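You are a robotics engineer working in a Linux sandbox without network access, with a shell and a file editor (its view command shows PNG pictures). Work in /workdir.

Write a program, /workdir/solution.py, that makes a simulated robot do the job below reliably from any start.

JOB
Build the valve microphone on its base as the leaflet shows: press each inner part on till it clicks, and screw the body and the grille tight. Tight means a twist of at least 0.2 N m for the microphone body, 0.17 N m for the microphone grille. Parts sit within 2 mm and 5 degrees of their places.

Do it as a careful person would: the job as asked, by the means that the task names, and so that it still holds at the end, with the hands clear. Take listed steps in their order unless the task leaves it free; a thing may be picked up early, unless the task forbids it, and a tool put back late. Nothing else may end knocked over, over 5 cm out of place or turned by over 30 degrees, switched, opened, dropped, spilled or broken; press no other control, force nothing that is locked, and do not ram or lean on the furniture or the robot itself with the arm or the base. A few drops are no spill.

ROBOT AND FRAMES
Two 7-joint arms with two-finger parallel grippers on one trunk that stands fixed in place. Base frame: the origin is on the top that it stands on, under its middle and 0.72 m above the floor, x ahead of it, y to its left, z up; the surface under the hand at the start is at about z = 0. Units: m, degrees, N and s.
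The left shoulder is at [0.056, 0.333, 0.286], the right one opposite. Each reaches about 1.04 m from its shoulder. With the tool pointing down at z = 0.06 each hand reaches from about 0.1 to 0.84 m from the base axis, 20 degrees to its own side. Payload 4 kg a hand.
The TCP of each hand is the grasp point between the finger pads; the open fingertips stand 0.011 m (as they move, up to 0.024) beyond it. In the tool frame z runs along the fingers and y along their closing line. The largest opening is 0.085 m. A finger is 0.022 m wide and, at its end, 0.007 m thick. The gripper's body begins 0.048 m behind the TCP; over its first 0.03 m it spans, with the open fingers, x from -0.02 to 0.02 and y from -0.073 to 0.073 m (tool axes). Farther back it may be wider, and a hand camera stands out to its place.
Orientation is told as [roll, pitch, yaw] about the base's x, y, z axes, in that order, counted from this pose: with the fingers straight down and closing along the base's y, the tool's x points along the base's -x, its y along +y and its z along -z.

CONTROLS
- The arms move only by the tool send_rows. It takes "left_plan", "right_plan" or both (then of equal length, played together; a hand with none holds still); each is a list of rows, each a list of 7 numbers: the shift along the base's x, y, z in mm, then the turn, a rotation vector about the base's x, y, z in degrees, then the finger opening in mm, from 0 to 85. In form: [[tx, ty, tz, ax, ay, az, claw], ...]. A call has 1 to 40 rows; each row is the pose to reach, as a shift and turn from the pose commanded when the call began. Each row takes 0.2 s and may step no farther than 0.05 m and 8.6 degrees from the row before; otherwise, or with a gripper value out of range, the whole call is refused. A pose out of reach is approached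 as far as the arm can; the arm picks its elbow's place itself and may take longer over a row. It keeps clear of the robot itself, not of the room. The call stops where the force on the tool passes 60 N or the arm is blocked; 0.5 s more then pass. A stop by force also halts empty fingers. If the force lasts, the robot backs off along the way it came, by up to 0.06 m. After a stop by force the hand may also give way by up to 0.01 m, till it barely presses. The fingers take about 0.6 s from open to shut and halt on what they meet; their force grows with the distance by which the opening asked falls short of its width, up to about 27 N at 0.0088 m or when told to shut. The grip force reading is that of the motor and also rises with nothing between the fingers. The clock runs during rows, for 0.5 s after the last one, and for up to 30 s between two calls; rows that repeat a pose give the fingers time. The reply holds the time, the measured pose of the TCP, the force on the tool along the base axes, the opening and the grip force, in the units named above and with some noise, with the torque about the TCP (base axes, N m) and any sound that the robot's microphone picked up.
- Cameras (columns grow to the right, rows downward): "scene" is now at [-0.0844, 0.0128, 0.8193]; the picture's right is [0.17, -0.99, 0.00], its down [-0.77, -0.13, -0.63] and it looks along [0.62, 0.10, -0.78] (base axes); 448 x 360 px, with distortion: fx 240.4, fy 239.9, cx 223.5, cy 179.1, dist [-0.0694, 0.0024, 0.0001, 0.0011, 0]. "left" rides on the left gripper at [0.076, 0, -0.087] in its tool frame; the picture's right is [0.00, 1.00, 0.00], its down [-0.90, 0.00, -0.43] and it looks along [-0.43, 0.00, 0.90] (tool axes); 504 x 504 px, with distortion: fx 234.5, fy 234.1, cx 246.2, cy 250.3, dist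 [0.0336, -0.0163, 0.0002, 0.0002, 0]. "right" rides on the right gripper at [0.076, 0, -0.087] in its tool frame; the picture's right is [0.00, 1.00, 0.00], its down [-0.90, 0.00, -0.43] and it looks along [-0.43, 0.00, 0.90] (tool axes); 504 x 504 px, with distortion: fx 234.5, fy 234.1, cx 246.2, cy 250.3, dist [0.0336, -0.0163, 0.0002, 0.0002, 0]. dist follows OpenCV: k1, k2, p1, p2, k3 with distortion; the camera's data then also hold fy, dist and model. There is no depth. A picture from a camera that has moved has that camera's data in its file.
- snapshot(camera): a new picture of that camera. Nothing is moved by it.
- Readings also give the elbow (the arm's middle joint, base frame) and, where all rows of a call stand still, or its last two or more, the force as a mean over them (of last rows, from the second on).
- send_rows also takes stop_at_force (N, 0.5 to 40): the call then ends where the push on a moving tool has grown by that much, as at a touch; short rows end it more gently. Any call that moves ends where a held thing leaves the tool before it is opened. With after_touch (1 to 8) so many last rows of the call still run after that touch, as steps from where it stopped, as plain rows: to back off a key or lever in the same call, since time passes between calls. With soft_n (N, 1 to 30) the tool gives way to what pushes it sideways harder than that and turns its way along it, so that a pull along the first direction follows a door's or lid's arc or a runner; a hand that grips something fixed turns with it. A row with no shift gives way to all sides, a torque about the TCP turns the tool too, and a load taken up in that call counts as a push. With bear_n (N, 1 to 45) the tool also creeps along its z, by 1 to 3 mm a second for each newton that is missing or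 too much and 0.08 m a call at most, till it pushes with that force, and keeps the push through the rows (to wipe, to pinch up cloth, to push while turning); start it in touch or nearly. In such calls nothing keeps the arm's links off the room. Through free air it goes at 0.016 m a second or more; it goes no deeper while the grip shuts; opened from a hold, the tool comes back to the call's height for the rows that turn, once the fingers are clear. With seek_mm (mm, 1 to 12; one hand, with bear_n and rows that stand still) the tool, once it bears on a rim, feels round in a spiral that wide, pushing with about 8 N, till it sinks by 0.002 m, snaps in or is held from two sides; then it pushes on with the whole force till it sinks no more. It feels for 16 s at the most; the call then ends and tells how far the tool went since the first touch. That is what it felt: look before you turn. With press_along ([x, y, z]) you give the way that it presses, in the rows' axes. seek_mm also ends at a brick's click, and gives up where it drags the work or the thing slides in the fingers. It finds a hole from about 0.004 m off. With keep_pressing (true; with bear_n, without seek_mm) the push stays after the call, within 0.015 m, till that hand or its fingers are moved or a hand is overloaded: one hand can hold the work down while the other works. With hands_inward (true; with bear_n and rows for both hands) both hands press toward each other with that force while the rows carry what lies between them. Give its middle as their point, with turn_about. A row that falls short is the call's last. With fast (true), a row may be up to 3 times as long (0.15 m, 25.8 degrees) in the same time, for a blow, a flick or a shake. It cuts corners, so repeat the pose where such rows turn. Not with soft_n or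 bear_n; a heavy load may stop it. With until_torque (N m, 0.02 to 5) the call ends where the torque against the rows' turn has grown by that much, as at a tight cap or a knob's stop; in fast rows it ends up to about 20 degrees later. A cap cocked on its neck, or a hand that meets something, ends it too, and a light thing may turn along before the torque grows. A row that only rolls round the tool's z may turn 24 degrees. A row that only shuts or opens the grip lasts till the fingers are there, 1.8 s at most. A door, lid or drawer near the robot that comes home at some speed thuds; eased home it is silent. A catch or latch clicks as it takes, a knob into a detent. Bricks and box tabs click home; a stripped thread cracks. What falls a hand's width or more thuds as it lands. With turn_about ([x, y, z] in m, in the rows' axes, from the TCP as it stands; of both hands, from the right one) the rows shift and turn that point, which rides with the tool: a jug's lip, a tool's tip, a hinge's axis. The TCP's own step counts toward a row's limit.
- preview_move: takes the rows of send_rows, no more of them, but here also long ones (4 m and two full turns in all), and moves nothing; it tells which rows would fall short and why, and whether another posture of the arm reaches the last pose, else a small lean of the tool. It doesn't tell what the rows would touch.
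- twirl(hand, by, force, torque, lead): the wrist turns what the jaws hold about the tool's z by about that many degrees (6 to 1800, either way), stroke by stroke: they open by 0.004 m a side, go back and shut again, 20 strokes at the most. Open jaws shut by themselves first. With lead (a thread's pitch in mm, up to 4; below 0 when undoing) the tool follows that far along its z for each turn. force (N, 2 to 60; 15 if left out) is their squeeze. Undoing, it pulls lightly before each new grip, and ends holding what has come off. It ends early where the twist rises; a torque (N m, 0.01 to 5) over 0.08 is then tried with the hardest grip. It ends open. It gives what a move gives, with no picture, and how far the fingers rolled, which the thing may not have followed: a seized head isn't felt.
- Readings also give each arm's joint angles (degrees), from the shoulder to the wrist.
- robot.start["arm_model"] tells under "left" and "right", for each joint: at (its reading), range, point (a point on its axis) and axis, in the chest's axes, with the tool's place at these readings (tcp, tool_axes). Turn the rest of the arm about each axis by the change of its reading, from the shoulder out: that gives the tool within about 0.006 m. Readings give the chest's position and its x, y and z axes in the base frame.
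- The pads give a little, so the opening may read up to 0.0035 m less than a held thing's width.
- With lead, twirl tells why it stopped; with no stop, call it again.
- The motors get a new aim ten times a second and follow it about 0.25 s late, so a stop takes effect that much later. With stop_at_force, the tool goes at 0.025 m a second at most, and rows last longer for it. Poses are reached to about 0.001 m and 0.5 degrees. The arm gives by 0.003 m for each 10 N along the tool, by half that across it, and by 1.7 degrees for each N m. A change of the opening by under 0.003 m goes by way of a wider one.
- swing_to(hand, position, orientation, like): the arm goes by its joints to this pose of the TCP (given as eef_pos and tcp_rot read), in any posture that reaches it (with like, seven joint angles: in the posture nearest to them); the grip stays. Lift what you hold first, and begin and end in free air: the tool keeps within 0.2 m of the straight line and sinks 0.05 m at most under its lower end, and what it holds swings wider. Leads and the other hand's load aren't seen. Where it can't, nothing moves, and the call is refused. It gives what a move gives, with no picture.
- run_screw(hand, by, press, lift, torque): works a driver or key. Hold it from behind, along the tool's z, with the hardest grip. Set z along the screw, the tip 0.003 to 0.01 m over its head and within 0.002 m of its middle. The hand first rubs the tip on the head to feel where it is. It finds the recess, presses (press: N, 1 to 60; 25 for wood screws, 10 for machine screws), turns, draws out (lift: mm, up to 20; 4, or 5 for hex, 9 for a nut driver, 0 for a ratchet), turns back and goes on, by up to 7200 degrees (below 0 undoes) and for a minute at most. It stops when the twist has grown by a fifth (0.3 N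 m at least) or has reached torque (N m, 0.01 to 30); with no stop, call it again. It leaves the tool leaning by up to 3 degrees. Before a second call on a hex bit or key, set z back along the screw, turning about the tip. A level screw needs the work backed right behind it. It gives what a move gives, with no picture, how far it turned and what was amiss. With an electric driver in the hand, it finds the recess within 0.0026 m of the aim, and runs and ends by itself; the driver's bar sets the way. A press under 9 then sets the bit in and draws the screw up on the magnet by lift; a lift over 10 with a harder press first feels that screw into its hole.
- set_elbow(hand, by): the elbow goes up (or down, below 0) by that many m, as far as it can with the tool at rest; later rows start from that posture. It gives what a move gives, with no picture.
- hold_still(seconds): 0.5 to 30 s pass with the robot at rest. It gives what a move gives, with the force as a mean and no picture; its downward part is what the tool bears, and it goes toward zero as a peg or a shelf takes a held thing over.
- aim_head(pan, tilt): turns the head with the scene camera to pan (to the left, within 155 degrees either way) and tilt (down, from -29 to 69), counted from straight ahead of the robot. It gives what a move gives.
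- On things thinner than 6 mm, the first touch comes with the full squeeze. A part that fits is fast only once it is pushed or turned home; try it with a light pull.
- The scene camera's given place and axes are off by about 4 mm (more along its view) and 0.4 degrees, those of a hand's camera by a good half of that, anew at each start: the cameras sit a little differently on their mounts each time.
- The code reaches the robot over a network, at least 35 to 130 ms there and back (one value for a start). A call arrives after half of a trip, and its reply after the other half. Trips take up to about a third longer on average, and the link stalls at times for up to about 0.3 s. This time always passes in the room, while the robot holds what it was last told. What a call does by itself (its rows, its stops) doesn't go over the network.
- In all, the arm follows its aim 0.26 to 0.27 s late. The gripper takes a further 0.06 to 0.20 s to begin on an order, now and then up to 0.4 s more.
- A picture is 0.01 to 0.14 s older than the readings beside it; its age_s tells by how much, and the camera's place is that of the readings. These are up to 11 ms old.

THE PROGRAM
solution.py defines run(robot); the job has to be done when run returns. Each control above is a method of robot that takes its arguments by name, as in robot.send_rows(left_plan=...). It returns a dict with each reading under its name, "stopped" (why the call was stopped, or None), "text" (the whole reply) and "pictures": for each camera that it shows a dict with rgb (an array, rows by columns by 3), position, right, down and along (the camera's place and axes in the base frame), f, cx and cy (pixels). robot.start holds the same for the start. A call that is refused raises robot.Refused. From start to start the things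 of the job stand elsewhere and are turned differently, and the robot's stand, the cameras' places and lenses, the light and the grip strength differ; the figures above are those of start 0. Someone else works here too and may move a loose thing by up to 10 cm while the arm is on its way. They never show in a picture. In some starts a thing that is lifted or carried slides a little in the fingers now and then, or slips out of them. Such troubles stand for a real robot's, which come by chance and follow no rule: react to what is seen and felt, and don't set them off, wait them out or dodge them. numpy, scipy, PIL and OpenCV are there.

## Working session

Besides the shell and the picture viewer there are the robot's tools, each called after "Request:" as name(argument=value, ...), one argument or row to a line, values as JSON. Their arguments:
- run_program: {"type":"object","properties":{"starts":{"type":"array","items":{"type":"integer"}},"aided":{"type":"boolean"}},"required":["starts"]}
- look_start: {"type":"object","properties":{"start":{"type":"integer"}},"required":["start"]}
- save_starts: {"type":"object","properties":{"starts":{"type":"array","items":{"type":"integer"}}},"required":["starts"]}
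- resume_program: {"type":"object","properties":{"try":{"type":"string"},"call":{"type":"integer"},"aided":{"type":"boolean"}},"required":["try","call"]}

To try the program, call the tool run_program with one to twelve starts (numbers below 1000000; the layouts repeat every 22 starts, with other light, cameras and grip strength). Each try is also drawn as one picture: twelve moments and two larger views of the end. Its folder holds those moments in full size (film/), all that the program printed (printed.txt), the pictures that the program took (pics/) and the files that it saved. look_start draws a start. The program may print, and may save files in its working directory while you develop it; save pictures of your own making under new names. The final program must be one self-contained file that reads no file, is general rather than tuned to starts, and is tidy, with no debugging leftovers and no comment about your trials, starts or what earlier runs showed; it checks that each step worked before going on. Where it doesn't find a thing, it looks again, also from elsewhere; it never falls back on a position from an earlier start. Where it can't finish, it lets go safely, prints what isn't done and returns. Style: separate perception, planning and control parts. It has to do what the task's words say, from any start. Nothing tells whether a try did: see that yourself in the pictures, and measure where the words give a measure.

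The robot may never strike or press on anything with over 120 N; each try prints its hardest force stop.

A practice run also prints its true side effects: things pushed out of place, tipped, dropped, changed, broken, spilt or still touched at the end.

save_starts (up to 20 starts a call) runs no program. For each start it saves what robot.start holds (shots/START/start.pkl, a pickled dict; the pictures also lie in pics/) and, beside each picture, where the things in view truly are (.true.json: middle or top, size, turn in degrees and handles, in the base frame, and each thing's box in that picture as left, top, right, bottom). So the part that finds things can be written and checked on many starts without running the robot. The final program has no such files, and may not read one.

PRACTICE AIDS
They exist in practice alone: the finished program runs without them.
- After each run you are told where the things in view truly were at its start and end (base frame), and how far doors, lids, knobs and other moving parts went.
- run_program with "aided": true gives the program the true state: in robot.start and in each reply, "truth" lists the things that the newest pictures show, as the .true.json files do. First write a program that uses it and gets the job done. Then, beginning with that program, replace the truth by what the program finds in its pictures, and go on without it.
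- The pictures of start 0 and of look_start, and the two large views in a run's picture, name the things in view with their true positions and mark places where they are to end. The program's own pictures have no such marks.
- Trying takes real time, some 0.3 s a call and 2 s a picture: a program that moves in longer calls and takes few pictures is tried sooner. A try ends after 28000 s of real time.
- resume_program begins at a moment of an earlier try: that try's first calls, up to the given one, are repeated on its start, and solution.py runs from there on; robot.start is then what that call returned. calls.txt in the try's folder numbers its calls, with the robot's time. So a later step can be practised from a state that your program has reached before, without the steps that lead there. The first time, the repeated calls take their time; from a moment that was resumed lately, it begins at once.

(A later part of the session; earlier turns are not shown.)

```bash
cd /workdir && cat src/35_plan.py
```

```text
# =====================================================================================
# Planning: paths, views and grasps
# =====================================================================================

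JOINT_EFFORT = np.array([0.30, 0.28, 0.0, 0.20, 0.14, 0.16, 0.14]) / 5      # seconds a degree
TRAVEL_MARGIN = 0.025
APPROACH = 0.08         # the straight last stretch to a grasp
LIFT = 0.03             # the straight first stretch with a load, and the last one before setting it down
HOVER = 0.016           # a held part's height over the stack while the hand looks at the base


def effort(q0, q1):
    return length((q1 - q0) * JOINT_EFFORT)


def comfortable(side, tool):
    """Joint angles for tool pose(s), and whether they keep well away from the joints' limits."""
    q, ok = inverse(side, tool)
    return q, ok & (np.abs(q[..., 4]) < 80) & (np.abs(q[..., 6]) < 140) & (q[..., 3] > 14)


def cheapest_chain(nodes, way_is_free):
    """A chain of postures from nodes[0] to nodes[1], by A* that checks a way only when it needs it."""
    to_goal, parents = effort(nodes, nodes[1]), {}
    queue, checks = [(0.0, 0.0, 0, 0)], 0
    while queue and checks < 2500:
        _, cost, node, parent = heapq.heappop(queue)
        if node in parents:
            continue
        checks += 1
        if node and not way_is_free(nodes[parent], nodes[node]):
            continue
        parents[node] = parent
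        if node == 1:
            chain = [1]
            while chain[-1]:
                chain.append(parents[chain[-1]])
            return list(nodes[chain[::-1]])
        for i, total in enumerate(cost + 0.4 + effort(nodes[node], nodes)):
            if i not in parents:
                heapq.heappush(queue, (total + 1.5 * to_goal[i], total, i, node))
    return None


@dataclass
class Grasp:
    side: str
    hold: Pose              # the tool in the part's frame
    width: float
    opening: float
    cost: float
    spot: Pose = None       # where to stand the part, if it can't be mounted from this grasp


class Planner:
    def __init__(self, world, postures, seen_free):
        """postures() gives both arms' joint angles; seen_free(points) where pictures showed room."""
        self.world, self.postures, self.seen_free = world, postures, seen_free

    def travel_height(self, held=None):
        """The height above which nothing loose can be in the way, wherever it stands."""
        heights = [0.05] + [part.height for part in self.world.loose if part is not held]
        if held is not None or BASE in self.world.missing:
            heights.append(self.world.stack_top - 0.01)
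        return max(heights) + 0.022

    def start_cost(self, side, q):
        """The effort to bring an arm to postures q, with that of parking the other one."""
        now = self.postures()
        return effort(now[side], q) + effort(now[OTHER[side]], PARK)

    # ---- paths

    def path(self, side, start, goal, balls, held=None):
        """Postures from start to goal with free, straight ways between them; None if there are none."""
        obstacles = Obstacles(self.world, side, without=(held,))
        ends = np.array([start, goal])
        end_tools = forward(side, ends)[2]
        end_gaps, end_lows = obstacles.clearance(side, ends, balls)
        height = self.travel_height(held)

        def free(q, margin):
            gap, low = obstacles.clearance(side, q, balls)
            away = forward(side, q)[2].p[:, None] - end_tools.p
            need_gap = np.min(end_gaps - 0.004 + 0.2 * length(away), axis=1)
            need_low = np.min(end_lows - 0.004 + 0.7 * length(away[..., :2]), axis=1)
            return (gap >= np.minimum(need_gap, margin)) & (low >= np.minimum(need_low, height))

        def way_is_free(a, b, margin):
            return free(np.linspace(a, b, 6 + int(effort(a, b) * 12)), margin).all()

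        if way_is_free(start, goal, TRAVEL_MARGIN):
            return [start, goal]
        vias = self._vias(side, ends, end_tools)
        for margin in (TRAVEL_MARGIN, TRAVEL_MARGIN / 2):
            nodes = np.concatenate([ends, vias[free(vias, margin)]])
            chain = cheapest_chain(nodes, lambda a, b: way_is_free(a, b, margin))
            if chain is not None:
                return chain
        return None

    @staticmethod
    def _vias(side, ends, end_tools):
        """Postures to pass through: all over the table, and over, behind and around both ends."""
        azimuth, radius, z = grid(range(-120, 121, 15), (0.3, 0.44, 0.58, 0.72), (0.2, 0.29, 0.38, 0.46))
        points = SHOULDER[side] * [1, 1, 0] + radius[:, None] * heading(azimuth) + z[:, None] * UP
        spread, ok = inverse(side, leaning_tool(side, points, np.interp(radius, (0.5, 0.72), (0, 30))))
        spread[:, 6] = ends[:, 6].mean()
        vias = [spread[ok]]
        up, back = grid((0.0, 0.04, 0.08, 0.14, 0.22), (0.0, 0.05, 0.12))
        scatter = np.random.default_rng(0).normal(0.0, [20, 8, 0, 8, 12, 20, 55], (70, 7))
        for tool in (end_tools[0], end_tools[1]):
            near = tool.p + up[:, None] * UP - back[:, None] * tool.axis
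            q, ok = inverse(side, Pose(near, np.repeat(tool.R[None], len(near), axis=0)))
            vias.append(q[ok][1:])
            if ok.any():
                around = q[ok][np.arange(len(scatter)) % ok.sum()] + scatter
                vias.append(around[comfortable(side, forward(side, around)[2])[1]])
        return np.concatenate(vias)

    # ---- views

    def views(self, point, size, sides=SIDES, target=None, seen_from=(), slant=42.0, distance=0.21, roll=None):
        """(side, posture) from which a hand camera sees a ball of some size, the best ones first.

        The line of sight is to have this slant and length, and to differ from the directions seen_from.
        """
        leans, rolls, right, down, distances = grid(
            (-25, 0, 20, 40, 60), (-130, -85, -40, 0, 40, 85, 130), (-0.55, 0.0, 0.55),
            (-0.55, -0.3, -0.1), (0.21, 0.25, 0.30, 0.38, 0.46))
        rays = unit(np.stack([right, down, np.ones_like(down)], axis=-1)) @ CAMERA_AXES.T
        in_frame = np.arctan(np.maximum(np.abs(right), np.abs(down))) + np.arcsin(size / distances) < 0.74
        choices = []
        for side in sides:
            R = leaning_tool(side, point, leans).R @ turn_z(rolls)
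            sight = -(R @ rays[..., None])[..., 0]
            eye = point + distances[:, None] * sight
            q, ok = comfortable(side, Pose(eye - R @ CAMERA_AT, R))
            cost = (0.25 * self.start_cost(side, q) + 14 * np.abs(distances - distance) + np.abs(q[:, 4]) / 60
                    + 0.6 * np.hypot(right, down + 0.25) + np.abs(angle_between(sight, UP) - slant) / 12)
            if roll is not None:
                cost += np.abs(rolls - roll) / 12
            for direction in seen_from:
                cost += np.maximum(50 - angle_between(sight, direction), 0) / 6
            choices += [(cost[i], side, q[i], eye[i]) for i in np.flatnonzero(ok & in_frame)]
        choices.sort(key=lambda choice: choice[0])
        everything = {side: Obstacles(self.world, side) for side in sides}
        others = {side: Obstacles(self.world, side, without=(target,)) for side in sides}
        balls = hand_balls(WIDE_OPEN)
        for width in (min(size, 0.03), 0.003):
            for _, side, q, eye in choices[:1200]:
                if others[side].in_sight(eye, point, width):
                    gap, low = everything[side].clearance(side, q[None], balls)
                    if gap[0] > 0.03 and low[0] > self.travel_height():
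                        yield side, q

    # ---- grasps

    def mounting_turn(self, side, part, hold):
        """The part's upright pose on the base that suits this arm and hold best; None if none does."""
        base = self.world.places[BASE].p
        obstacles = Obstacles(self.world, side, without=(BASE, part))
        balls = hand_balls(min(part.grip_width + 0.016, WIDE_OPEN))
        heights = np.linspace(part.seat, self.world.stack_top + HOVER + 0.02, 3)
        sweep = np.arange(-60.0, 61.0, 20.0) if part.torque else np.zeros(1)
        best, best_cost = None, np.inf
        for yaw in np.arange(0.0, 360.0, 15.0):
            z, extra = grid(heights, sweep)
            q, ok = inverse(side, Pose(base + z[:, None] * UP, turn_z(yaw + extra)) @ hold)
            if ok.all() and q[:, 3].min() > 14:
                gap = obstacles.clearance(side, q, balls)[0].min()
                cost = np.abs(q[:, 6]).max() / 90 + 100 * max(0.035 - gap, 0.0)
                if gap > -0.004 and cost < best_cost:
                    best, best_cost = Pose(base + part.seat * UP, turn_z(yaw)), cost
        return best

    def grasp(self, part, avoid=()):
        """The best grasp of a loose part: one to mount it from, else one to stand it up elsewhere."""
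        pose = self.world.places[part]
        builders = [side for side in SIDES
                    if self.mounting_turn(side, part, self._holds_from_above(part)[0][0]) is not None]
        if pose.tilt < 4:
            for grasp in self._grasps(part, builders, *self._holds_from_above(part), avoid):
                if grasp.cost < 12:
                    return grasp
                break
        above, aside = self._holds_from_above(part), self._holds_from_aside(part, pose)
        holds = Pose(np.concatenate([above[0].p, aside[0].p]), np.concatenate([above[0].R, aside[0].R]))
        spots, hopeless = self.free_spots(part, builders), set()
        for grasp in self._grasps(part, SIDES, holds, np.r_[above[1], aside[1]],
                                  np.r_[above[2], aside[2]], avoid):
            kind = (grasp.side, round(grasp.hold.p[2], 3), round(grasp.hold.R[2, 0], 2),
                    round(grasp.hold.R[2, 2], 2))
            if kind not in hopeless:
                grasp.spot = self.standing_place(part, grasp, spots)
                if grasp.spot is not None:
                    return grasp
                hopeless.add(kind)
        return None

    @staticmethod
    def _holds_from_above(part):
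        """Holds along the part's axis, their widths and their costs."""
        yaws = np.array(part.sections[0].yaws, float)
        tcp = (part.grip_tip + finger_reach(part.grip_width)) * UP
        holds = Pose(np.tile(tcp, (len(yaws), 1)), turn_z(yaws) @ TOOL_DOWN)
        return holds, np.full(len(yaws), part.grip_width), np.zeros(len(yaws))

    @staticmethod
    def _holds_from_aside(part, pose):
        """Holds with the fingers at any slant to the part's axis, their widths and their costs.

        Each one puts a point of the pads (across, depth) on the axis at some height.
        """
        up = pose.R[2]
        level = np.degrees(np.arctan2(up[1], up[0])) if part.round else 0.0
        found = []
        for section in part.sections:
            span = section.high - section.low
            heights = section.low + span * np.array([0.35, 0.5, 0.65, 0.85] if span > 0.005 else [0.5])
            slant, height, across, depth = grid((0, 15, -15, 30, -30, 45, -45, 60, -60, 70, -70, 90, -90),
                                                heights, (-0.006, 0.0, 0.006), (0.0045, 0.008, 0.013, 0.02))
            R, reach = turn_y(slant) @ TOOL_DOWN, finger_reach(section.width)
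            holds = Pose(height[:, None] * UP - (reach - depth)[:, None] * R[..., 2] - across[:, None] * R[..., 0], R)
            line = np.linspace(section.low, section.high, 40)
            x, _, z = np.moveaxis(holds.inverse().to_world(line[:, None] * UP), -1, 0)
            on_pad = (np.abs(x) < 0.0095) & (z < reach - 0.0015) & (z > reach - 0.035)
            contact = span * on_pad.mean(axis=1)
            middle = (on_pad @ line) / np.maximum(on_pad.sum(axis=1), 1)
            corners = np.array([[-0.011, 0.0, reach], [0.011, 0.0, reach]])
            lowest = holds.to_world(corners)[..., 2].min(axis=1)
            cost = (1.0 + (slant / 45) ** 2 + 2.5 * np.maximum(1 - contact / 0.018, 0) + 40 * np.abs(across)
                    + 30 * np.abs(middle - part.height / 2) + 300 * np.maximum(0.004 - lowest, 0))
            good = np.flatnonzero((contact >= min(0.004, 0.9 * span)) & (lowest >= max(section.floor, 0.002)))
            yaw, index = grid(level + np.array(section.yaws), good)
            index = index.astype(int)
            holds = Pose(np.zeros(3), turn_z(yaw)) @ holds[index]
            clear = (pose @ holds).to_world(corners)[..., 2].min(axis=1)
            cost = cost[index] + 12 * np.abs(holds.R[..., 1] @ up) + 300 * np.maximum(0.004 - clear, 0)
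            keep = clear > 0.002
            found.append((holds.p[keep], holds.R[keep], np.full(keep.sum(), section.width), cost[keep]))
        p, R, widths, costs = (np.concatenate(column) for column in zip(*found))
        return Pose(p, R), widths, costs

    def _grasps(self, part, sides, holds, widths, costs, avoid):
        """Those of the holds that an arm can take, the best ones first."""
        tools = self.world.places[part] @ holds
        queue, postures = [], {}
        for side in sides:
            stations = [tools, tools.backed(0.03), tools.backed(APPROACH), tools.shifted(LIFT * UP)]
            q, ok = zip(*(comfortable(side, station) for station in stations))
            postures[side] = np.stack(q, axis=1)
            cost = (costs + 0.15 * self.start_cost(side, q[2]) + (q[0][:, 6] / 110) ** 2
                    + (q[0][:, 4] / 55) ** 2 + (angle_between(tools.axis, -UP) / 45) ** 2
                    + np.maximum(35 - q[0][:, 3], 0) / 15)
            for old_side, old_R in avoid:
                if old_side == side:
                    cost += 4 * (length(rotation_vector(tools.R @ old_R.T)) < 25)
            queue += [(cost[i], False, side, i, 0.0) for i in np.flatnonzero(np.all(ok, axis=0))]
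        heapq.heapify(queue)
        while queue:
            cost, checked, side, i, opening = heapq.heappop(queue)
            if checked:
                yield Grasp(side, holds[i], widths[i], opening, cost)
                continue
            for room, extra in ((0.024, 0.0), (0.012, 1.0)):
                opening = min(widths[i] + room, WIDE_OPEN)
                penalty = self._tightness(part, side, postures[side][i], tools[i], opening, widths[i])
                if penalty is not None:
                    heapq.heappush(queue, (cost + extra + penalty, True, side, i, opening))

    def _tightness(self, part, side, postures, tool, opening, width):
        """A cost for how narrowly the hand fits into a grasp; None if it does not fit."""
        balls = hand_balls(opening, width)
        gap, low = Obstacles(self.world, side, without=(part,)).clearance(side, postures, balls)
        points = tool.to_world(balls[:, :3])
        pads = balls[:, 3] < 0.01
        if gap.min() < 0.002 or low.min() < 0.0015 or not self._palm_is_clear(part, points[~pads], balls[~pads, 3]):
            return None
        tips = tool.to_world(np.concatenate([hand_balls(w, width)[pads, :3] for w in (opening, width + 0.008)]))
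        unseen = 1.0 - np.mean(self.seen_free(tips - 0.001 * UP))
        return 150 * max(0.02 - gap.min(), 0.0) + 8 * unseen

    def _palm_is_clear(self, part, points, radii):
        x, y, z = self.world.places[part].to_local(points).T
        beside, beyond = np.hypot(x, y) - part.radius, np.maximum(-z, z - part.height)
        return np.all(np.hypot(np.maximum(beside, 0), np.maximum(beyond, 0)) > radii - 0.002)

    def free_spots(self, part, builders):
        """Bare places on the table from which a part can be taken from above, the nearest first."""
        x, y = grid(np.arange(0.0, 0.8, 0.03), np.arange(-0.66, 0.67, 0.03))
        spots = np.stack([x, y, np.zeros_like(x)], axis=-1)
        reach = np.array([length((spots - SHOULDER[side])[:, :2]) for side in builders]).reshape(-1, len(x))
        spots = spots[np.any((reach > 0.33) & (reach < 0.66), axis=0)]
        obstacles = Obstacles(self.world, SIDES[0], without=(part,))
        gap = np.min([obstacles.distance(spots + z * UP) for z in (0.01, 0.1, 0.2)], axis=0)
        around = np.concatenate([r * heading(np.arange(0.0, 360.0, 30.0)) for r in (0.01, 0.03, 0.05)])
        bare = self.seen_free(spots[:, None] + around + 0.002 * UP).mean(axis=1)
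        cost = (length(spots - self.world.places[part].p) + 0.5 * length(spots - self.world.places[BASE].p)
                + 5 * np.maximum(0.11 - gap, 0.0) + 3 * (1 - bare))
        good = (gap > 0.05) & (bare > 0.9)
        return spots[good][np.argsort(cost[good])]

    def standing_place(self, part, grasp, spots):
        """An upright pose on one of the spots in which this grasp can set the part down."""
        obstacles = Obstacles(self.world, grasp.side, without=(part,))
        balls = hand_balls(grasp.opening, grasp.width)
        yaws = np.arange(0.0, 360.0, 15.0)
        for spot in spots[:150:2]:
            stands = Pose(np.tile(spot, (len(yaws), 1)), turn_z(yaws))
            tools = stands @ grasp.hold
            stations = [tools, tools.backed(0.03), tools.backed(APPROACH), tools.shifted(LIFT * UP)]
            q, ok = (np.stack(a, axis=1) for a in zip(*(comfortable(grasp.side, s) for s in stations)))
            strain = (q[:, 0, 6] / 110) ** 2 + (q[:, 0, 4] / 40) ** 2
            for i in sorted(np.flatnonzero(ok.all(axis=1) & (strain < 1.8)), key=strain.__getitem__)[:5]:
                gap, low = obstacles.clearance(grasp.side, q[i], balls)
                if low.min() < 0.0015:
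                    return None
                if gap.min() > TRAVEL_MARGIN:
                    return stands[i]
        return None
```

```bash
cd /workdir && cat src/40_control.py
```

```text
# =====================================================================================
# Control: the arms
# =====================================================================================

ROW_SHIFT, ROW_TURN = 0.04, 7.0     # the longest row in free air
SQUEEZE = 0.010                     # the opening asked falls short of a part's width by this


class Mishap(Exception):
    """A step did not go as planned. It may be tried again."""


class NoWay(Mishap):
    """An arm can't get to where it was to go."""


class Dropped(Mishap):
    """A part has left the fingers."""

    def __init__(self, part, place):
        super().__init__(f"the {part.name} slipped out of the fingers")
        self.place = place


class Hopeless(Exception):
    """The job can't be finished."""


class Rig:
    """The robot, its latest readings and all that it has heard."""

    def __init__(self, robot):
        self.robot, self.readings, self.sounds = robot, robot.start, []

    def call(self, control, **arguments):
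        try:
            reply = getattr(self.robot, control)(**arguments)
        except self.robot.Refused as refusal:
            raise Mishap(f"{control} was refused: {refusal}") from None
        self.readings = reply
        self.sounds += [line for line in reply["text"].splitlines() if line.startswith("heard")]
        return reply

    def picture(self, camera):
        return self.robot.snapshot(camera=camera)["pictures"][camera]

    def heard(self, sound, since):
        return any(sound in line for line in self.sounds[since:])


def straight(start, goal, step=ROW_SHIFT):
    """Poses, one a row, along the straight line from start to goal."""
    spin = rotation_vector(goal.R @ start.R.T)
    count = int(max(length(goal.p - start.p) / step, length(spin) / ROW_TURN)) + 1
    share = np.linspace(0.0, 1.0, count + 1)[1:, None]
    return Pose(start.p + share * (goal.p - start.p),
                Rotation.from_rotvec(share * spin, degrees=True).as_matrix() @ start.R)


def along_postures(side, path):
    """Poses, one a row, along a path of postures. Each of its stretches eases in and out."""
    rows = []
    for a, b in zip(path, path[1:]):
        fine = np.linspace(a, b, 100)
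        tools = forward(side, fine)[2]
        spins = length(rotation_vector(tools.R[1:] @ np.swapaxes(tools.R[:-1], 1, 2)))
        steps = np.maximum(length(np.diff(tools.p, axis=0)) / ROW_SHIFT, spins / ROW_TURN)
        done = np.r_[0.0, np.cumsum(steps + 1e-9)]
        pace = np.r_[0.3, 0.7, np.ones(max(int(np.ceil(done[-1])) - 2, 0)), 0.7, 0.3]
        shares = np.interp(np.cumsum(pace) / pace.sum() * done[-1], done, np.linspace(0.0, 1.0, 100))
        rows.append(a + shares[:, None] * (b - a))
    return forward(side, np.concatenate(rows))[2]


class Arm:
    def __init__(self, rig, side):
        self.rig, self.side = rig, side
        self.claw = WIDE_OPEN       # the opening asked
        self.part = None            # what it holds, and how
        self.grasp = None

    def reading(self, name):
        return np.array(self.rig.readings[f"{self.side}_{name}"], float)

    @property
    def pose(self):
        turned = Rotation.from_euler("xyz", self.reading("tcp_rot"), degrees=True).as_matrix()
        return Pose(self.reading("eef_pos"), turned @ TOOL_DOWN)

    @property
    def opening(self):
        return float(self.reading("opening"))

    @property
    def posture(self):
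        return inverse(self.side, self.pose)[0]

    @property
    def load_pose(self):
        return self.pose @ self.grasp.hold.inverse()

    def balls(self):
        hand = hand_balls(max(self.opening, self.claw))
        return hand if self.part is None else np.concatenate([hand, load_balls(self.part, self.grasp.hold)])

    # ---- moves

    def send(self, rows, **options):
        """Plays rows of shift (m) and turn; tells why the call stopped, if it did."""
        plan = [[*map(float, row[:3] * 1000), *map(float, row[3:]), float(self.claw * 1000)] for row in rows]
        stopped = self.rig.call("send_rows", **{f"{self.side}_plan": plan}, **options)["stopped"]
        if self.part is not None and self.opening < self.grasp.width - 0.006:
            part, self.part = self.part, None
            raise Dropped(part, self.pose.p * [1.0, 1.0, 0.0])
        return stopped

    def stay(self, rows, **options):
        return self.send(np.zeros((rows, 6)), **options)

    def follow(self, poses, rest=1, **options):
        """Goes through the poses in as few calls as can be; tells why it stopped, if it did."""
        first = 0
        while first < len(poses.p):
            here, ahead = self.pose, poses[first:first + 40 - rest]
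            rows = np.c_[ahead.p - here.p, rotation_vector(ahead.R @ here.R.T)]
            rows = rows[:np.argmax(np.r_[length(rows[:, 3:]), 180.0] > 150.0)]
            if not len(rows) or length(rows[0, :3]) > 0.049 or length(rows[0, 3:]) > 8.5:
                return "the hand fell short of its way"
            first += len(rows)
            stopped = self.send(np.concatenate([rows] + [rows[-1:]] * rest), **options)
            if stopped:
                return stopped
        return None

    def move_to(self, goal, step=ROW_SHIFT):
        stopped = self.follow(straight(self.pose, goal, step))
        if stopped:
            raise Mishap(f"the {self.side} arm was stopped: {stopped}")

    def steered(self, goal, point):
        """A pose that puts a point of the tool's frame where the goal does, sparing small turns.

        The joints' play makes a small turn cost more accuracy than it gains.
        """
        R = self.pose.R
        if length(rotation_vector(goal.R @ R.T)) > 0.9:
            return goal
        return Pose(goal.p + (goal.R - R) @ point, R)

    def feel_to(self, goal, step=0.002, force=3.0, point=np.zeros(3)):
        """Goes to a pose slowly; True if it touched something. A touch counts when it repeats."""
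        since = len(self.rig.sounds)
        for attempt in range(5):
            before = self.pose
            if not self.follow(straight(before, self.steered(goal, point), step), stop_at_force=force):
                return False
            progress = (self.pose.p - before.p) @ unit(goal.p - before.p)
            if self.rig.sounds[since:] or attempt and progress < 0.0007:
                break
            step = min(step, 0.002)
        return True

    def travel(self, path):
        """Follows a path of postures, and keeps the elbow up as the path supposes."""
        stopped = self.follow(along_postures(self.side, path))
        if stopped:
            raise Mishap(f"the {self.side} arm was stopped: {stopped}")
        if abs(self.reading("joint angles")[2]) > 35:
            self.rig.call("set_elbow", hand=self.side, by=0.2)

    def swing(self, posture):
        tool = forward(self.side, posture)[2]
        orientation = Rotation.from_matrix(tool.R @ TOOL_DOWN).as_euler("xyz", degrees=True)
        self.rig.call("swing_to", hand=self.side, position=tool.p.tolist(),
                      orientation=orientation.tolist(), like=posture.tolist())

    # ---- the fingers

    def set_opening(self, width):
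        self.claw = float(np.clip(width, 0.0, WIDE_OPEN))
        self.stay(3)

    def grip(self, part, grasp):
        """Shuts the fingers; True if something as wide as the part is between them."""
        self.set_opening(grasp.width - SQUEEZE)
        if -0.004 < self.opening - grasp.width < 0.003:
            self.part, self.grasp = part, grasp
        return self.part is not None

    def release(self, width):
        self.part = None
        self.set_opening(width)
```

```bash
cd /workdir && cat src/50_job.py; cat exp/harness.py exp/logproxy.py tools/build.sh
```

```text
# =====================================================================================
# Control: the job
# =====================================================================================

HEAD_POSES = ((0, 59), (30, 52), (-30, 52), (0, 40), (70, 62), (-70, 62))       # pan, tilt
ATTEMPTS = 6


class Job:
    def __init__(self, robot):
        self.rig, self.world = Rig(robot), World()
        self.arms = {side: Arm(self.rig, side) for side in SIDES}
        self.sight = Sight(self.world)
        self.planner = Planner(self.world, lambda: {side: arm.posture for side, arm in self.arms.items()},
                               self.sight.seen_free)
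        self.failed_grasps = []     # (side, the tool's axes) that did not work on the present part

    # ---- getting about

    def go(self, arm, posture):
        """Parks the other arm and brings this one to a posture."""
        other = self.arms[OTHER[arm.side]]
        if effort(other.posture, PARK) > 0.3:
            self.travel(other, PARK)
        self.travel(arm, posture)

    def travel(self, arm, posture):
        goal = forward(arm.side, posture)[2]
        for _ in range(3):
            path = self.planner.path(arm.side, arm.posture, posture, arm.balls(), arm.part)
            if path is None:
                raise NoWay(f"the {arm.side} arm has no free way")
            arm.travel(path)
            if length(arm.pose.p - goal.p) < 0.008 and length(rotation_vector(arm.pose.R @ goal.R.T)) < 3:
                return
        raise NoWay(f"the {arm.side} arm falls short of its goal")

    def clear_view(self):
        """Lifts both hands above the leaflet's height and swings them out to the sides."""
        for arm in self.arms.values():
            arm.move_to(arm.pose.shifted(max(0.40 - arm.pose.p[2], 0.0) * UP))
        for arm in self.arms.values():
            try:
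                arm.swing(PARK)
            except Mishap:
                arm.swing(np.r_[(arm.posture[0] + PARK[0]) / 2, PARK[1:]])
                arm.swing(PARK)

    # ---- looking

    def view(self, arm):
        """A new view from a hand."""
        if arm.part is not None:
            self.world.places[arm.part] = arm.load_pose
        return self.sight.hand_view(self.rig.picture(arm.side), arm.side, arm.pose.p, arm.opening)

    def view_of(self, point, size, **wishes):
        """Takes a hand to where its camera sees a point; gives its view, or None if no hand gets there."""
        for side, posture in itertools.islice(self.planner.views(point, size, **wishes), 0, 25, 6):
            arm = self.arms[side]
            if arm.part is None:
                arm.claw = WIDE_OPEN
            try:
                self.go(arm, posture)
            except NoWay:
                continue
            return self.view(arm)
        return None

    def survey(self):
        """Finds the table, the leaflet and the base from the head, and calibrates the hands' cameras."""
        self.clear_view()
        views = []
        for pan, tilt in HEAD_POSES:
            self.rig.call("aim_head", pan=pan, tilt=tilt)
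            views.append(self.sight.head_view(self.rig.picture("scene")))
            if self.sight.read_room(views):
                break
        else:
            raise Mishap("the table with the leaflet and the base is not to be seen")
        for side in sorted(SIDES, key=lambda side: -length(SHOULDER[side] - self.world.places[BASE].p)):
            if not any(self.calibrate(side) for _ in range(3)):
                raise Mishap(f"the {side} camera could not be calibrated on the base")

    def calibrate(self, side):
        views, places = [], []
        for roll in (-85, 0, 85):
            view = self.view_of(self.world.places[BASE].p + BASE_PLATE * UP, BASE.size, sides=(side,),
                                target=BASE, slant=18, distance=0.28, roll=roll)
            if view is None or not self.sight.find_base(view):
                return False
            views.append(view)
            places.append(self.world.places[BASE])
        if not self.sight.calibrate(views, places):
            return False
        for view in views:
            self.sight.search(view)
        return True

    def find(self, wanted, slant=25):
        """Looks over the table till these parts are found; False if no place is left to look at."""
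        while any(part in self.world.missing for part in wanted):
            hint = max(self.sight.hints, key=lambda hint: hint.match.score, default=None)
            if hint is not None:
                view = self.view_of(hint.middle, hint.part.size, seen_from=[hint.view.sight(hint.middle)],
                                    slant=35, distance=0.3)
            else:
                point = self.sight.least_searched()
                if point is None:
                    return False
                view = self.view_of(point, 0.03, slant=slant, distance=0.42)
            if view is not None:
                self.sight.search(view)
            self.sight.refute(hint)
        return True

    def insist_on(self, part):
        """Finds a part, going over the table a second time from other directions if need be."""
        if not self.find([part]):
            self.sight.search_anew()
            if not self.find([part], slant=50):
                raise Hopeless(f"the {part.name} is not to be found")

    def examine(self, part):
        """Looks at a part from two sides, or three if it leans; False if it is not where it was."""
        views = []
        for slant in (42, 42, 20):
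            middle = part.middle(self.world.places[part])
            view = self.view_of(middle, part.size, target=part, slant=slant,
                                seen_from=[view.sight(middle) for view in views])
            if view is None:
                raise Mishap(f"no hand can look at the {part.name}")
            views.append(view)
            if not self.sight.check(view) or len(views) > 1 and not self.sight.locate(part, views):
                return False
            if len(views) > 1 and self.world.places[part].tilt < 4:
                break
        return True

    def measure(self, part, arm):
        """Brings a part's place up to date from where the hand is; False if anything has gone."""
        view = self.view(arm)
        return self.sight.check(view) and self.sight.follow(part, view)

    def measure_base(self, arm):
        if not self.sight.follow(BASE, self.view(arm)):
            self.insist_on(BASE)

    # ---- taking and setting down

    def take(self, part, grasp):
        """Grips a part and lifts it. False if a last look shows it elsewhere than planned."""
        arm, planned = self.arms[grasp.side], self.world.places[part]
        arm.claw = grasp.opening
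        self.go(arm, inverse(arm.side, (planned @ grasp.hold).backed(APPROACH))[0])
        if not self.measure(part, arm) or length(self.world.places[part].p - planned.p) > 0.004:
            return False
        pose = self.world.places[part]
        tool = pose @ grasp.hold
        clearing = part_clearing(part, grasp)
        arm.move_to(tool.backed(clearing + 0.008), 0.025)
        if not self.measure(part, arm) or length(self.world.places[part].p - pose.p) > 0.003:
            arm.move_to(tool.backed(APPROACH))
            return False
        for back in (clearing / 2, 0.0):
            if arm.feel_to(tool.backed(back), 0.004):
                arm.move_to(tool.backed(APPROACH))
                raise Mishap(f"the fingers met something on their way to the {part.name}")
        if not arm.grip(part, grasp):
            arm.release(grasp.opening)
            arm.move_to(tool.backed(APPROACH))
            raise Mishap(f"the fingers did not close on the {part.name}")
        miss = arm.pose.to_local(tool.p) * [1.0, 0.0, 1.0]
        grasp.hold = grasp.hold.shifted(-grasp.hold.R @ miss)
        arm.move_to(arm.pose.shifted(LIFT * UP), 0.012)
        return True

    def set_down(self, arm, stand):
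        """Stands the held part on the table and draws the hand back."""
        part, grasp = arm.part, arm.grasp
        tool = stand @ grasp.hold
        self.go(arm, inverse(arm.side, tool.shifted(LIFT * UP))[0])
        arm.move_to(tool.shifted(0.014 * UP))
        if not arm.feel_to(tool.shifted(-0.008 * UP), 0.0015, 2.0):
            arm.move_to(tool.shifted(LIFT * UP))
            raise Mishap(f"the {part.name} did not touch the table")
        arm.release(grasp.opening)
        self.world.places[part] = stand
        arm.move_to(arm.pose.backed(APPROACH), 0.02)

    def fetch(self, part):
        """Gives the arm that holds the part ready for mounting."""
        for _ in range(8):
            self.find(self.world.missing)
            self.insist_on(part)
            if not self.examine(part):
                continue
            grasp = self.planner.grasp(part, self.failed_grasps)
            if grasp is None:
                raise Mishap(f"no hand can take the {part.name}")
            self.failed_grasps.append((grasp.side, (self.world.places[part] @ grasp.hold).R))
            taken = self.take(part, grasp)
            self.failed_grasps.pop()
            if taken and grasp.spot is None:
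                return self.arms[grasp.side]
            if taken:
                self.set_down(self.arms[grasp.side], grasp.spot)
        raise Mishap(f"the {part.name} could not be taken from above")

    # ---- mounting

    def hover(self, arm):
        """Holds the part over the stack; gives the tool's pose for the part's bottom at height 0."""
        for _ in range(4):
            seat = self.planner.mounting_turn(arm.side, arm.part, arm.grasp.hold)
            if seat is None:
                raise Mishap(f"the {arm.side} hand can't reach the base")
            before = self.world.places[BASE].p
            tool = Pose(before, seat.R) @ arm.grasp.hold
            self.go(arm, inverse(arm.side, tool.shifted((self.world.stack_top + HOVER) * UP))[0])
            self.measure_base(arm)
            moved = self.world.places[BASE].p - before
            if length(moved) < 0.008 and length((arm.pose.p - tool.p)[:2]) < 0.008:
                return tool.shifted(moved)
        raise Mishap("the base is not where it was seen")

    def lower(self, arm, tool):
        """Lowers the held part along the base's axis till it touches."""
        part = arm.part
        bottom = arm.grasp.hold.inverse().p
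        start, near = self.world.stack_top + HOVER, part.entry + 0.011
        heights = np.linspace(start, near, 2 + int((start - near) / 0.035))[1:]
        for height in (*heights, part.entry + 0.007, part.entry + 0.003, part.seat - 0.006):
            step = 0.005 if height >= near else 0.002
            if arm.feel_to(tool.shifted(height * UP), step, point=bottom):
                return

    def lift_off(self, arm):
        """Lifts the held part straight up till it is over the stack."""
        arm.move_to(arm.pose.shifted(max(self.world.stack_top + HOVER - arm.load_pose.p[2], 0.0) * UP), 0.01)

    def press(self, arm, tool):
        """Presses the held part on; True once it has clicked."""
        since = len(self.rig.sounds)
        for spiral in (4, 7):
            self.lower(arm, tool)
            if not self.rig.heard("snap", since):
                arm.stay(6, bear_n=18, seek_mm=spiral)
            if self.rig.heard("snap", since):
                return True
            self.lift_off(arm)
            tool = self.hover(arm)
        return False

    def screw(self, arm, tool):
        """Screws the held part on; True once it has taken its twist."""
        part = arm.part
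        self.lower(arm, tool)
        arm.stay(3, bear_n=6)
        arm.part = None
        del self.world.places[part]
        for by in (180, 720, 720, 720, 720):
            reply = self.rig.call("twirl", hand=arm.side, by=by, force=20, torque=part.torque,
                                  lead=THREAD_PITCH * 1000)
            arm.claw = arm.opening
            if "rose to the torque" in reply["text"]:
                return True
            base = self.world.places[BASE]
            match = refine(BASE, base, [self.view(arm)], 0.002)
            if match.score > 0.55:
                self.world.places[BASE] = base = match.pose
            centred = Pose(base.p + arm.pose.p[2] * UP, frame_along(-UP, arm.pose.R[:, 1]))
            if length(centred.p - arm.pose.p) > 0.0008:
                arm.move_to(arm.steered(centred, np.zeros(3)))
        return False

    def feel_top(self, arm, part):
        """The height of the stack's top, felt with the fingertips."""
        opening = 0.034 if part is BODY else 0.0
        over = Pose(self.world.places[BASE].p + (part.top + finger_reach(opening)) * UP,
                    frame_along(-UP, arm.pose.R[:, 1]))
        arm.set_opening(opening)
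        arm.move_to(over.shifted(0.015 * UP))
        arm.feel_to(over.shifted(-0.005 * UP))
        height = arm.pose.p[2] - finger_reach(opening)
        arm.move_to(over.shifted(0.03 * UP))
        return height

    def mount(self, arm):
        """Presses or screws the held part on, lets go and checks that it sits at its height."""
        part, tool = arm.part, self.hover(arm)
        done = self.screw(arm, tool) if part.torque else self.press(arm, tool)
        if not done and not part.torque:
            raise Mishap(f"the {part.name} did not click")
        arm.release(part.grip_width + 0.016)
        arm.move_to(arm.pose.shifted((part.top + 0.045 - arm.pose.p[2]) * UP), 0.02)
        self.world.places.pop(part, None)
        self.world.mounted.append(part)
        excess = self.feel_top(arm, part) - part.top
        if not done or abs(excess) > 0.002:
            self.world.mounted.remove(part)
            raise Hopeless(f"the {part.name} is not home: its top is {excess * 1000:.1f} mm off")

    def put_away(self, arm):
        """Stands the part that an arm holds on a bare spot of the table."""
        stand = self.planner.standing_place(arm.part, arm.grasp, self.planner.free_spots(arm.part, (arm.side,)))
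        if stand is None:
            raise Hopeless(f"there is no place to set the {arm.part.name} down")
        self.set_down(arm, stand)

    def install(self, part):
        self.failed_grasps = []
        for _ in range(ATTEMPTS):
            try:
                for arm in self.arms.values():
                    if arm.part is not None:
                        self.put_away(arm)
                return self.mount(self.fetch(part))
            except Mishap as mishap:
                print(f"Trying again: {mishap}.")
                if isinstance(mishap, Dropped):
                    self.sight.lose(part, mishap.place)
        raise Hopeless(f"the {part.name} could not be mounted")

    def finish(self):
        """Sets down whatever is still held and takes the hands away."""
        for arm in self.arms.values():
            try:
                if arm.part is not None:
                    self.put_away(arm)
                self.travel(arm, PARK)
            except (Mishap, Hopeless) as trouble:
                print(f"While clearing up: {trouble}.")


def part_clearing(part, grasp):
    """How far the tool has to be drawn back from a grasp for the fingertips to be past the part."""
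    return min(finger_reach(grasp.width) - load_balls(part, grasp.hold)[:, 2].min() + 0.004, APPROACH)


def run(robot):
    cv2.setNumThreads(1)
    job = Job(robot)
    try:
        job.survey()
        for part in ORDER:
            job.install(part)
    except (Mishap, Hopeless) as trouble:
        print(f"Giving up: {trouble}.")
    job.finish()
    left = ", ".join(part.name for part in job.world.loose)
    print(f"Not mounted: {left}." if left else "The microphone is built.")
ALL = (BASE,) + ORDER
def _short(part): return part.name.split()[-1]
def _instrument(job, robot):
    say = robot.say
    def err(part, pose):
        t = robot.T.get(part.name)
        if t is None: return 'p=%s tilt %.0f' % (np.round(part.middle(pose), 4).tolist(), pose.tilt)
        return 'err=%s tilt %.0f/%d' % (np.round((part.middle(pose) - t['centre']) * 1000, 1).tolist(), pose.tilt, t['tilt'])
    def wrap_(obj, name, before=None, after=None):
        f = getattr(obj, name)
        def g(*a, **k):
            if before: before(*a, **k)
            t0 = _time.process_time(); r = f(*a, **k)
            if after: after(r, _time.process_time() - t0, *a, **k)
            return r
        setattr(obj, name, g)
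    s, w = job.sight, job.world
    def tag(t): robot.tag = t
    wrap_(job, 'install', lambda part: say('======', part.name, robot.T.get(part.name)))
    wrap_(job, 'calibrate', lambda side: tag('look microphone base'), lambda r, t, side: say('calibrated', side, r, np.round(s.mounts[side].p * 1000, 1).tolist(), np.round(rotation_vector(s.mounts[side].R), 2).tolist(), err(BASE, w.places[BASE])))
    wrap_(job, 'find', lambda *a, **k: tag('search'))
    wrap_(job, 'examine', lambda part: tag('look ' + part.name))
    wrap_(job, 'measure', lambda part, arm: tag('pre ' + part.name))
    wrap_(job, 'measure_base', lambda arm: tag('base'))
    wrap_(job, 'survey', lambda: tag('scene'))
    wrap_(job, 'feel_top', None, lambda r, t, arm, part: say('TOP', _short(part), round((r - part.top) * 1000, 1)))
    wrap_(job, 'view', None, lambda r, t, arm: arm.part and say('held', _short(arm.part), err(arm.part, arm.load_pose)))
    wrap_(job.planner, 'grasp', None, lambda g, t, part, *a: say('grasp', g and (g.side, round(g.cost, 1), g.width, round(g.opening, 3), 'slant %.0f' % angle_between(g.hold.axis, -UP), g.spot and np.round(g.spot.p, 2).tolist()), '%.1fs' % t))
    wrap_(s, '_settle', lambda part, m, v, good: say('settle', _short(part), good, np.round(m.scores, 2).tolist(), err(part, m.pose)))
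    wrap_(s, 'lose', lambda part, p: say('LOSE', _short(part), robot.T.get(part.name)))
    wrap_(s, '_try_hint', None, lambda r, t, h, v: say('  hint', _short(h.part), round(h.match.score, 2), 'FOUND ' + err(h.part, w.places[h.part]) if h.part in w.places else 'refuted ' + err(h.part, h.match.pose)))
    wrap_(s, 'search', None, lambda r, t, v: say('searched %.1fs' % t, 'missing', [_short(p) for p in w.missing], 'hints', [(_short(h.part), round(h.match.score, 2)) for h in s.hints], 'unsearched', int(s.unsearched.sum())))
_Job, _run = Job, run
def run(robot):
    global Job, print
    robot = Proxy(robot); import builtins
    def print(*a): robot.say('PRINT', *a); builtins.print(*a)
    def Job(r):
        job = _Job(r); _instrument(job, robot); _tweak(job); return job
    try: _run(robot)
    except Exception as e:
        robot.say(_tb.format_exc()); builtins.print('CRASH', repr(e))
    robot.close()
def _tweak(job): pass


# ---------------------------------------------------------------- development logging
import pickle as _pickle, time as _time, traceback as _tb
class Proxy:
    def __init__(s, robot):
        s._r = robot; s.start = robot.start; s.Refused = robot.Refused; s.f = open('log.txt', 'w'); s.n = 0
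        s.last = robot.start; s.shots = []; s.T = {}; s.note_truth(robot.start)
    def note_truth(s, r):
        for t in r.get('truth', []) or []: s.T[t['name']] = t
    def say(s, *a):
        s.f.write('# ' + ' '.join(str(x) for x in a) + '\n'); s.f.flush()
    def __getattr__(s, name):
        def call(**kw):
            r = getattr(s._r, name)(**kw); s.n += 1
            if name == 'snapshot':
                s.note_truth(r); cam = kw['camera']
                s.shots.append(dict(call=s.n, camera=cam, meta={k: v for k, v in r['pictures'][cam].items() if k != 'rgb'}, truth=r.get('truth'), all_truth=dict(s.T), tag=getattr(s, 'tag', None),
                                    readings={k: v for k, v in s.last.items() if k.startswith(('left_', 'right_', 'time'))}))
                s.f.write(f'{s.n} snapshot {cam} {getattr(s, "tag", "")}\n'); s.f.flush(); return r
            if name == 'preview_move': return r
            s.last = r
            side = kw.get('hand') or ('left' if 'left_plan' in kw else 'right'); plan = kw.get(side + '_plan')
            opt = {k: v for k, v in kw.items() if not k.endswith('_plan') and k not in ('hand', 'like', 'orientation', 'position')}
            extra = [l.split('; the commanded')[0][:200] for l in r['text'].split('\n') if not l.startswith(('time_s', 'left_', 'right_', 'chest', 'head pan', 'left joints', 'right joints'))]
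            s.f.write(f"{s.n} t={r['time_s']} {name if name != 'send_rows' else ''} {side[0]} {'' if plan is None else str(len(plan)) + 'x' + str([round(v, 1) for v in plan[-1]]).replace(' ', '')} {opt or ''} p={r[side + '_eef_pos']} r={r[side + '_tcp_rot']} F={r[side + '_wrist_force']} M={r[side + '_moment']} o={r[side + '_opening']} q={[round(v) for v in r[side + '_joint angles']]} {extra or ''}\n".replace(', ', ','))
            s.f.flush(); return r
        return call
    def close(s):
        _pickle.dump(s.shots, open('shots.pkl', 'wb')); s.say('cpu', round(_time.process_time(), 1))
#!/bin/bash
# build.sh dev [extra] | final
cd /workdir
if [ "$1" = final ]; then cat src/*.py > solution.py; else cat src/*.py exp/logproxy.py exp/harness.py $2 > solution.py; fi
python3 -c "import ast;ast.parse(open('solution.py').read())" && python3 -m pyflakes solution.py 2>/dev/null; wc -l solution.py
```

```bash
cd /workdir && ls runs | tail -8; ls runs/013_89 2>/dev/null | head; ls runs/013*; cat dev/lib.py; cat tools/data.py; cat dev/t14.py
```

```text
012_start75
012_start79
012_start82
012_start83
012_start84
012_start86
013_start89
013_start91
runs/013_start89:
calls.txt
film
film.png
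log.txt
pics
printed.txt
shots.pkl
solution.py

runs/013_start91:
calls.txt
film
film.png
log.txt
pics
printed.txt
shots.pkl
solution.py
import os; os.environ['OPENBLAS_NUM_THREADS']='1'
import sys, os, pickle, time, glob; sys.path.insert(0,'/workdir/tools'); os.chdir('/workdir')
from data import *; from mont import mont
for _f in sorted(glob.glob('/workdir/src/*.py')): exec(compile(open(_f).read(),_f,'exec'))
cv2.setNumThreads(1)
np.set_printoptions(precision=2,suppress=True,linewidth=200)
ALL=(BASE,)+ORDER; BYNAME={p.name:p for p in ALL}; EYE=Pose(np.zeros(3),np.eye(3))
def true_pose(part, t):
    c = np.array(t['centre'], float)
    if t['tilt'] < 3:
        return Pose(np.r_[c[:2], 0.009 if t['foot_top_z'][0] > 0.005 else 0.0], turn_z(float(t['yaw'])))
    R = turn_z(float(t['yaw'])) @ turn_y(float(t['tilt']))
    return Pose(c - R[:, 2] * part.height / 2, R)
def true_leaflet(T):
    t=T.get('microphone leaflet')
    if t is None: return None
    R = turn_z(t['yaw'] - 90.0); return Pose(np.r_[t['centre'][:2], 0] + R[:, 0] * LEAFLET_DEPTH / 2, R)
def undist(p):
    K=np.array([[p['f'],0,p['cx']],[0,p['fy'],p['cy']],[0,0,1]]); return cv2.undistort(p['rgb'],K,np.array(p['dist'],float))
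def draw(view,rgb,part,pose,size=250,span=1.35,tpl=True,gamma=0.7):
    cam=view.camera; c=part.middle(pose); uv=cam.project(c); d=cam.pose.to_local(c)[2]
    r=cam.focal[0]*np.hypot(part.radius,part.height/2)*span/d*(length(c-cam.pose.p)/d)**0.7; k=size/2/r
    M=np.array([[k,0,size/2-uv[0]*k],[0,k,size/2-uv[1]*k]])
    im=cv2.warpAffine(np.ascontiguousarray(rgb[:,:,::-1]),M,(size,size),flags=cv2.INTER_CUBIC)
    im=(255*(im/255.)**gamma).astype(np.uint8)
    if tpl:
        t=Template(part,pose,view)
        for u in cam.project(pose.to_world(t.points[:t.count]))@M[:,:2].T+M[:,2]: cv2.circle(im,(int(u[0]*16),int(u[1]*16)),14,(0,255,255),-1,cv2.LINE_AA,4)
    return im
def calibrated():
    mounts,inst=pickle.load(open('dev/ba.pkl','rb'))
    def mount(s):
        x=mounts.get((s['run'],s['camera']),np.zeros(7)); return Pose(x[:3],Rotation.from_rotvec(x[3:6]).as_matrix())
    def place(s,part):
        tp=true_pose(part,s['all_truth'][part.name]); k=(s['run'],part.name,tuple(np.round(tp.p[:2],2)))
        return Pose(*inst[k]) if k in inst and tp.tilt<3 else None
    return mount,place
def tool_of(s,side):
    r=s['readings']; return Pose(np.array(r[side+'_eef_pos'],float),Rotation.from_euler('xyz',r[side+'_tcp_rot'],degrees=True).as_matrix()@TOOL_DOWN)
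def mkview(s,mount=None,mats=None):
    p=pic(s); pose=Pose(p["position"],Sight._axes(p))@(mount or EYE); return View(p,s["camera"],pose,covers_of(s),[] if mats is None else mats)
def covers_of(s):
    if s['camera']!='scene': return [tool_of(s,s['camera']).to_world(c) for c in gripper_solids(s['readings'][s['camera']+'_opening'])]
    rods=[]
    for side in SIDES:
        tool=tool_of(s,side); elbow=np.array(s['readings'][side+'_elbow']); wrist=tool.backed(WRIST_TO_TCP).p
        rods+=[(SHOULDER[side]*[1,1,0],SHOULDER[side],0.06),(SHOULDER[side],elbow,0.075),(elbow,wrist,0.075),(wrist,tool.p,0.09)]
    return [(np.linspace(a,b,6)[:,None]+r*unit(CUBE)).reshape(-1,3) for a,b,r in rods]
LAYOUTS=pickle.load(open('exp/layouts.pkl','rb'))
def survey_shots():
    out=[]
    for run in sorted(glob.glob('runs/010_*')):
        if not os.path.exists(run+'/survey.pkl'): continue
        log,T=pickle.load(open(run+'/survey.pkl','rb')); files=sorted(f for f in glob.glob(run+'/pics/*.png') if '/000_' not in f); st=int(run.split('start')[1])
        for (cam,p,h,qs),f in zip(log,files):
            r={}
            for side in SIDES:
                e,w,t=forward(side,qs[side])
                if side==cam: t=Pose(h[0],h[1])
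                r.update({side+'_eef_pos':t.p,side+'_tcp_rot':Rotation.from_matrix(t.R@TOOL_DOWN).as_euler('xyz',degrees=True),side+'_elbow':e,side+'_opening':0.085})
            out.append(dict(camera=cam,meta={k:v for k,v in p.items() if k!='rgb'},all_truth={**LAYOUTS[st%22],**T},tag='scene' if cam=='scene' else 'survey',readings=r,file=f,run=run,start=st))
    return out
import pickle, glob, json, cv2, numpy as np, os
def shots(run):
    S=pickle.load(open(f'{run}/shots.pkl','rb'))
    files=sorted([f for f in glob.glob(f'{run}/pics/*.png') if not os.path.basename(f).startswith('000_')],key=lambda f:int(os.path.basename(f).split('_')[0]))
    assert len(files)==len(S),(run,len(files),len(S))
    for s,f in zip(S,files):
        s['file']=f; s['run']=run; s['start']=int(run.split('start')[1])
    return S
def pic(s):
    p=dict(s['meta']); p['rgb']=cv2.imread(s['file'])[:,:,::-1].copy()
    for k in ('position','right','down','along','dist'): p[k]=np.array(p[k],float)
    if s['camera']!='scene':
        c,sn=np.cos(np.radians(-25.5)),np.sin(np.radians(-25.5)); A=np.array([[c,0,sn],[0,1,0],[-sn,0,c]])@np.array([[0,-1,0],[1,0,0],[0,0,1.]])
        p['position']=np.array(s['readings'][s['camera']+'_eef_pos'])+np.c_[p['right'],p['down'],p['along']]@A.T@[0.0757,0,-0.087]
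    return p
def all_shots(pat='runs/01[12]_*'):
    out=[]
    for r in sorted(glob.glob(pat)):
        if os.path.exists(r+'/shots.pkl'): out+=shots(r)
    return out
exec(open('/workdir/dev/lib.py').read())
half=int(sys.argv[1]); mount,place=calibrated()
S=all_shots()+all_shots('runs/013_*'); tables={}; out=[]
for s in S:
    if s['tag']=='scene': tables[s['run']]=find_table([mkview(s)])
def mount_of(s):
    if '013_' not in s['run']: return mount(s)
    import re; m=re.search(r'calibrated %s True (\[.*?\]) (\[.*?\])'%s['camera'],open(s['run']+'/log.txt').read())
    return Pose(np.array(eval(m[1]))/1000,Rotation.from_rotvec(eval(m[2]),degrees=True).as_matrix())
c=[s for s in S if s['camera']!='scene' and '013_' not in s['run'] and s['tag'].startswith('look')][::4]+[s for s in S if '013_start91' in s['run'] and s['tag'] in('search','look microphone base')]+[s for s in S if '013_start89' in s['run'] and s['tag'] in('search','look microphone base')][:36:2]
print(len(c))
for n,s in enumerate(c):
    if n%2!=half: continue
    v=mkview(s,mount_of(s)); T={**LAYOUTS[s['start']%22],**s['all_truth']}
    truths={q:true_pose(q,T[q.name]) for q in ALL if q.name in T}
    mounted=[q for q in ORDER if q in truths and length((q.middle(truths[q])-truths[BASE].p)[:2])<0.01]
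    w=World(table=tables[s['run']],leaflet=true_leaflet(T),places={BASE:truths[BASE]},mounted=mounted); sg=Sight(w); eye=v.camera.pose.p
    hidden=v.camera.silhouette(sg._known_solids(v.side)); back=v.where('mat','wood','slate')
    for part in (BODY,GRILLE,DAMPER,MOUNT,TRANSFORMER,CIRCUIT,CAPSULE,VALVE):
        if part in mounted: continue
        cands=likely_places(part,v,w.table,hidden); B=BLOBS; rows=[]
        for q,b in zip(cands[:3],B):
            if length(q-eye)>0.68: continue
            t0=time.time(); u=match_upright(part,q,[v],0.006+part.height/10); m=u if u.score>0.75 else best_match(part,q,[v],0.006+part.height/10)
            near=min(truths,key=lambda o:length(o.middle(truths[o])-m.middle)-o.radius*(o is not part)); d=length(near.middle(truths[near])-m.middle)
            t=Template(part,m.pose,v); pts=m.pose.to_world(t.points[t.count:]); ok=v.at(v.open&~hidden,pts); bk=v.at(back,pts); ins=t.weights>0
            col=v.evidence_at(t.materials,v.camera.project(pts)[None])[0]
            rows.append(dict(who=near.name if d<near.size+0.01 else None,d=d,blob=b,up=u.score,score=m.score,tilt=m.pose.tilt,range=length(q-eye),around=bk[~ins&ok].mean() if (~ins&ok).any() else 0,inside=1-bk[ins].mean(),col=col[ins].mean(),t=time.time()-t0,q=m.middle,rank=len(rows)))
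            if m.score>0.8: hidden=hidden|v.camera.silhouette([part.hull(m.pose)]); break
        tp=truths.get(part); vis=None
        if tp is not None: vis=(sg.shows(v,part,tp),length(part.middle(tp)-eye),tp.tilt,part.middle(tp))
        out.append(dict(file=s['file'],part=part.name,rows=rows,vis=vis))
pickle.dump(out,open(f'dev/t14_{half}.pkl','wb'))
```

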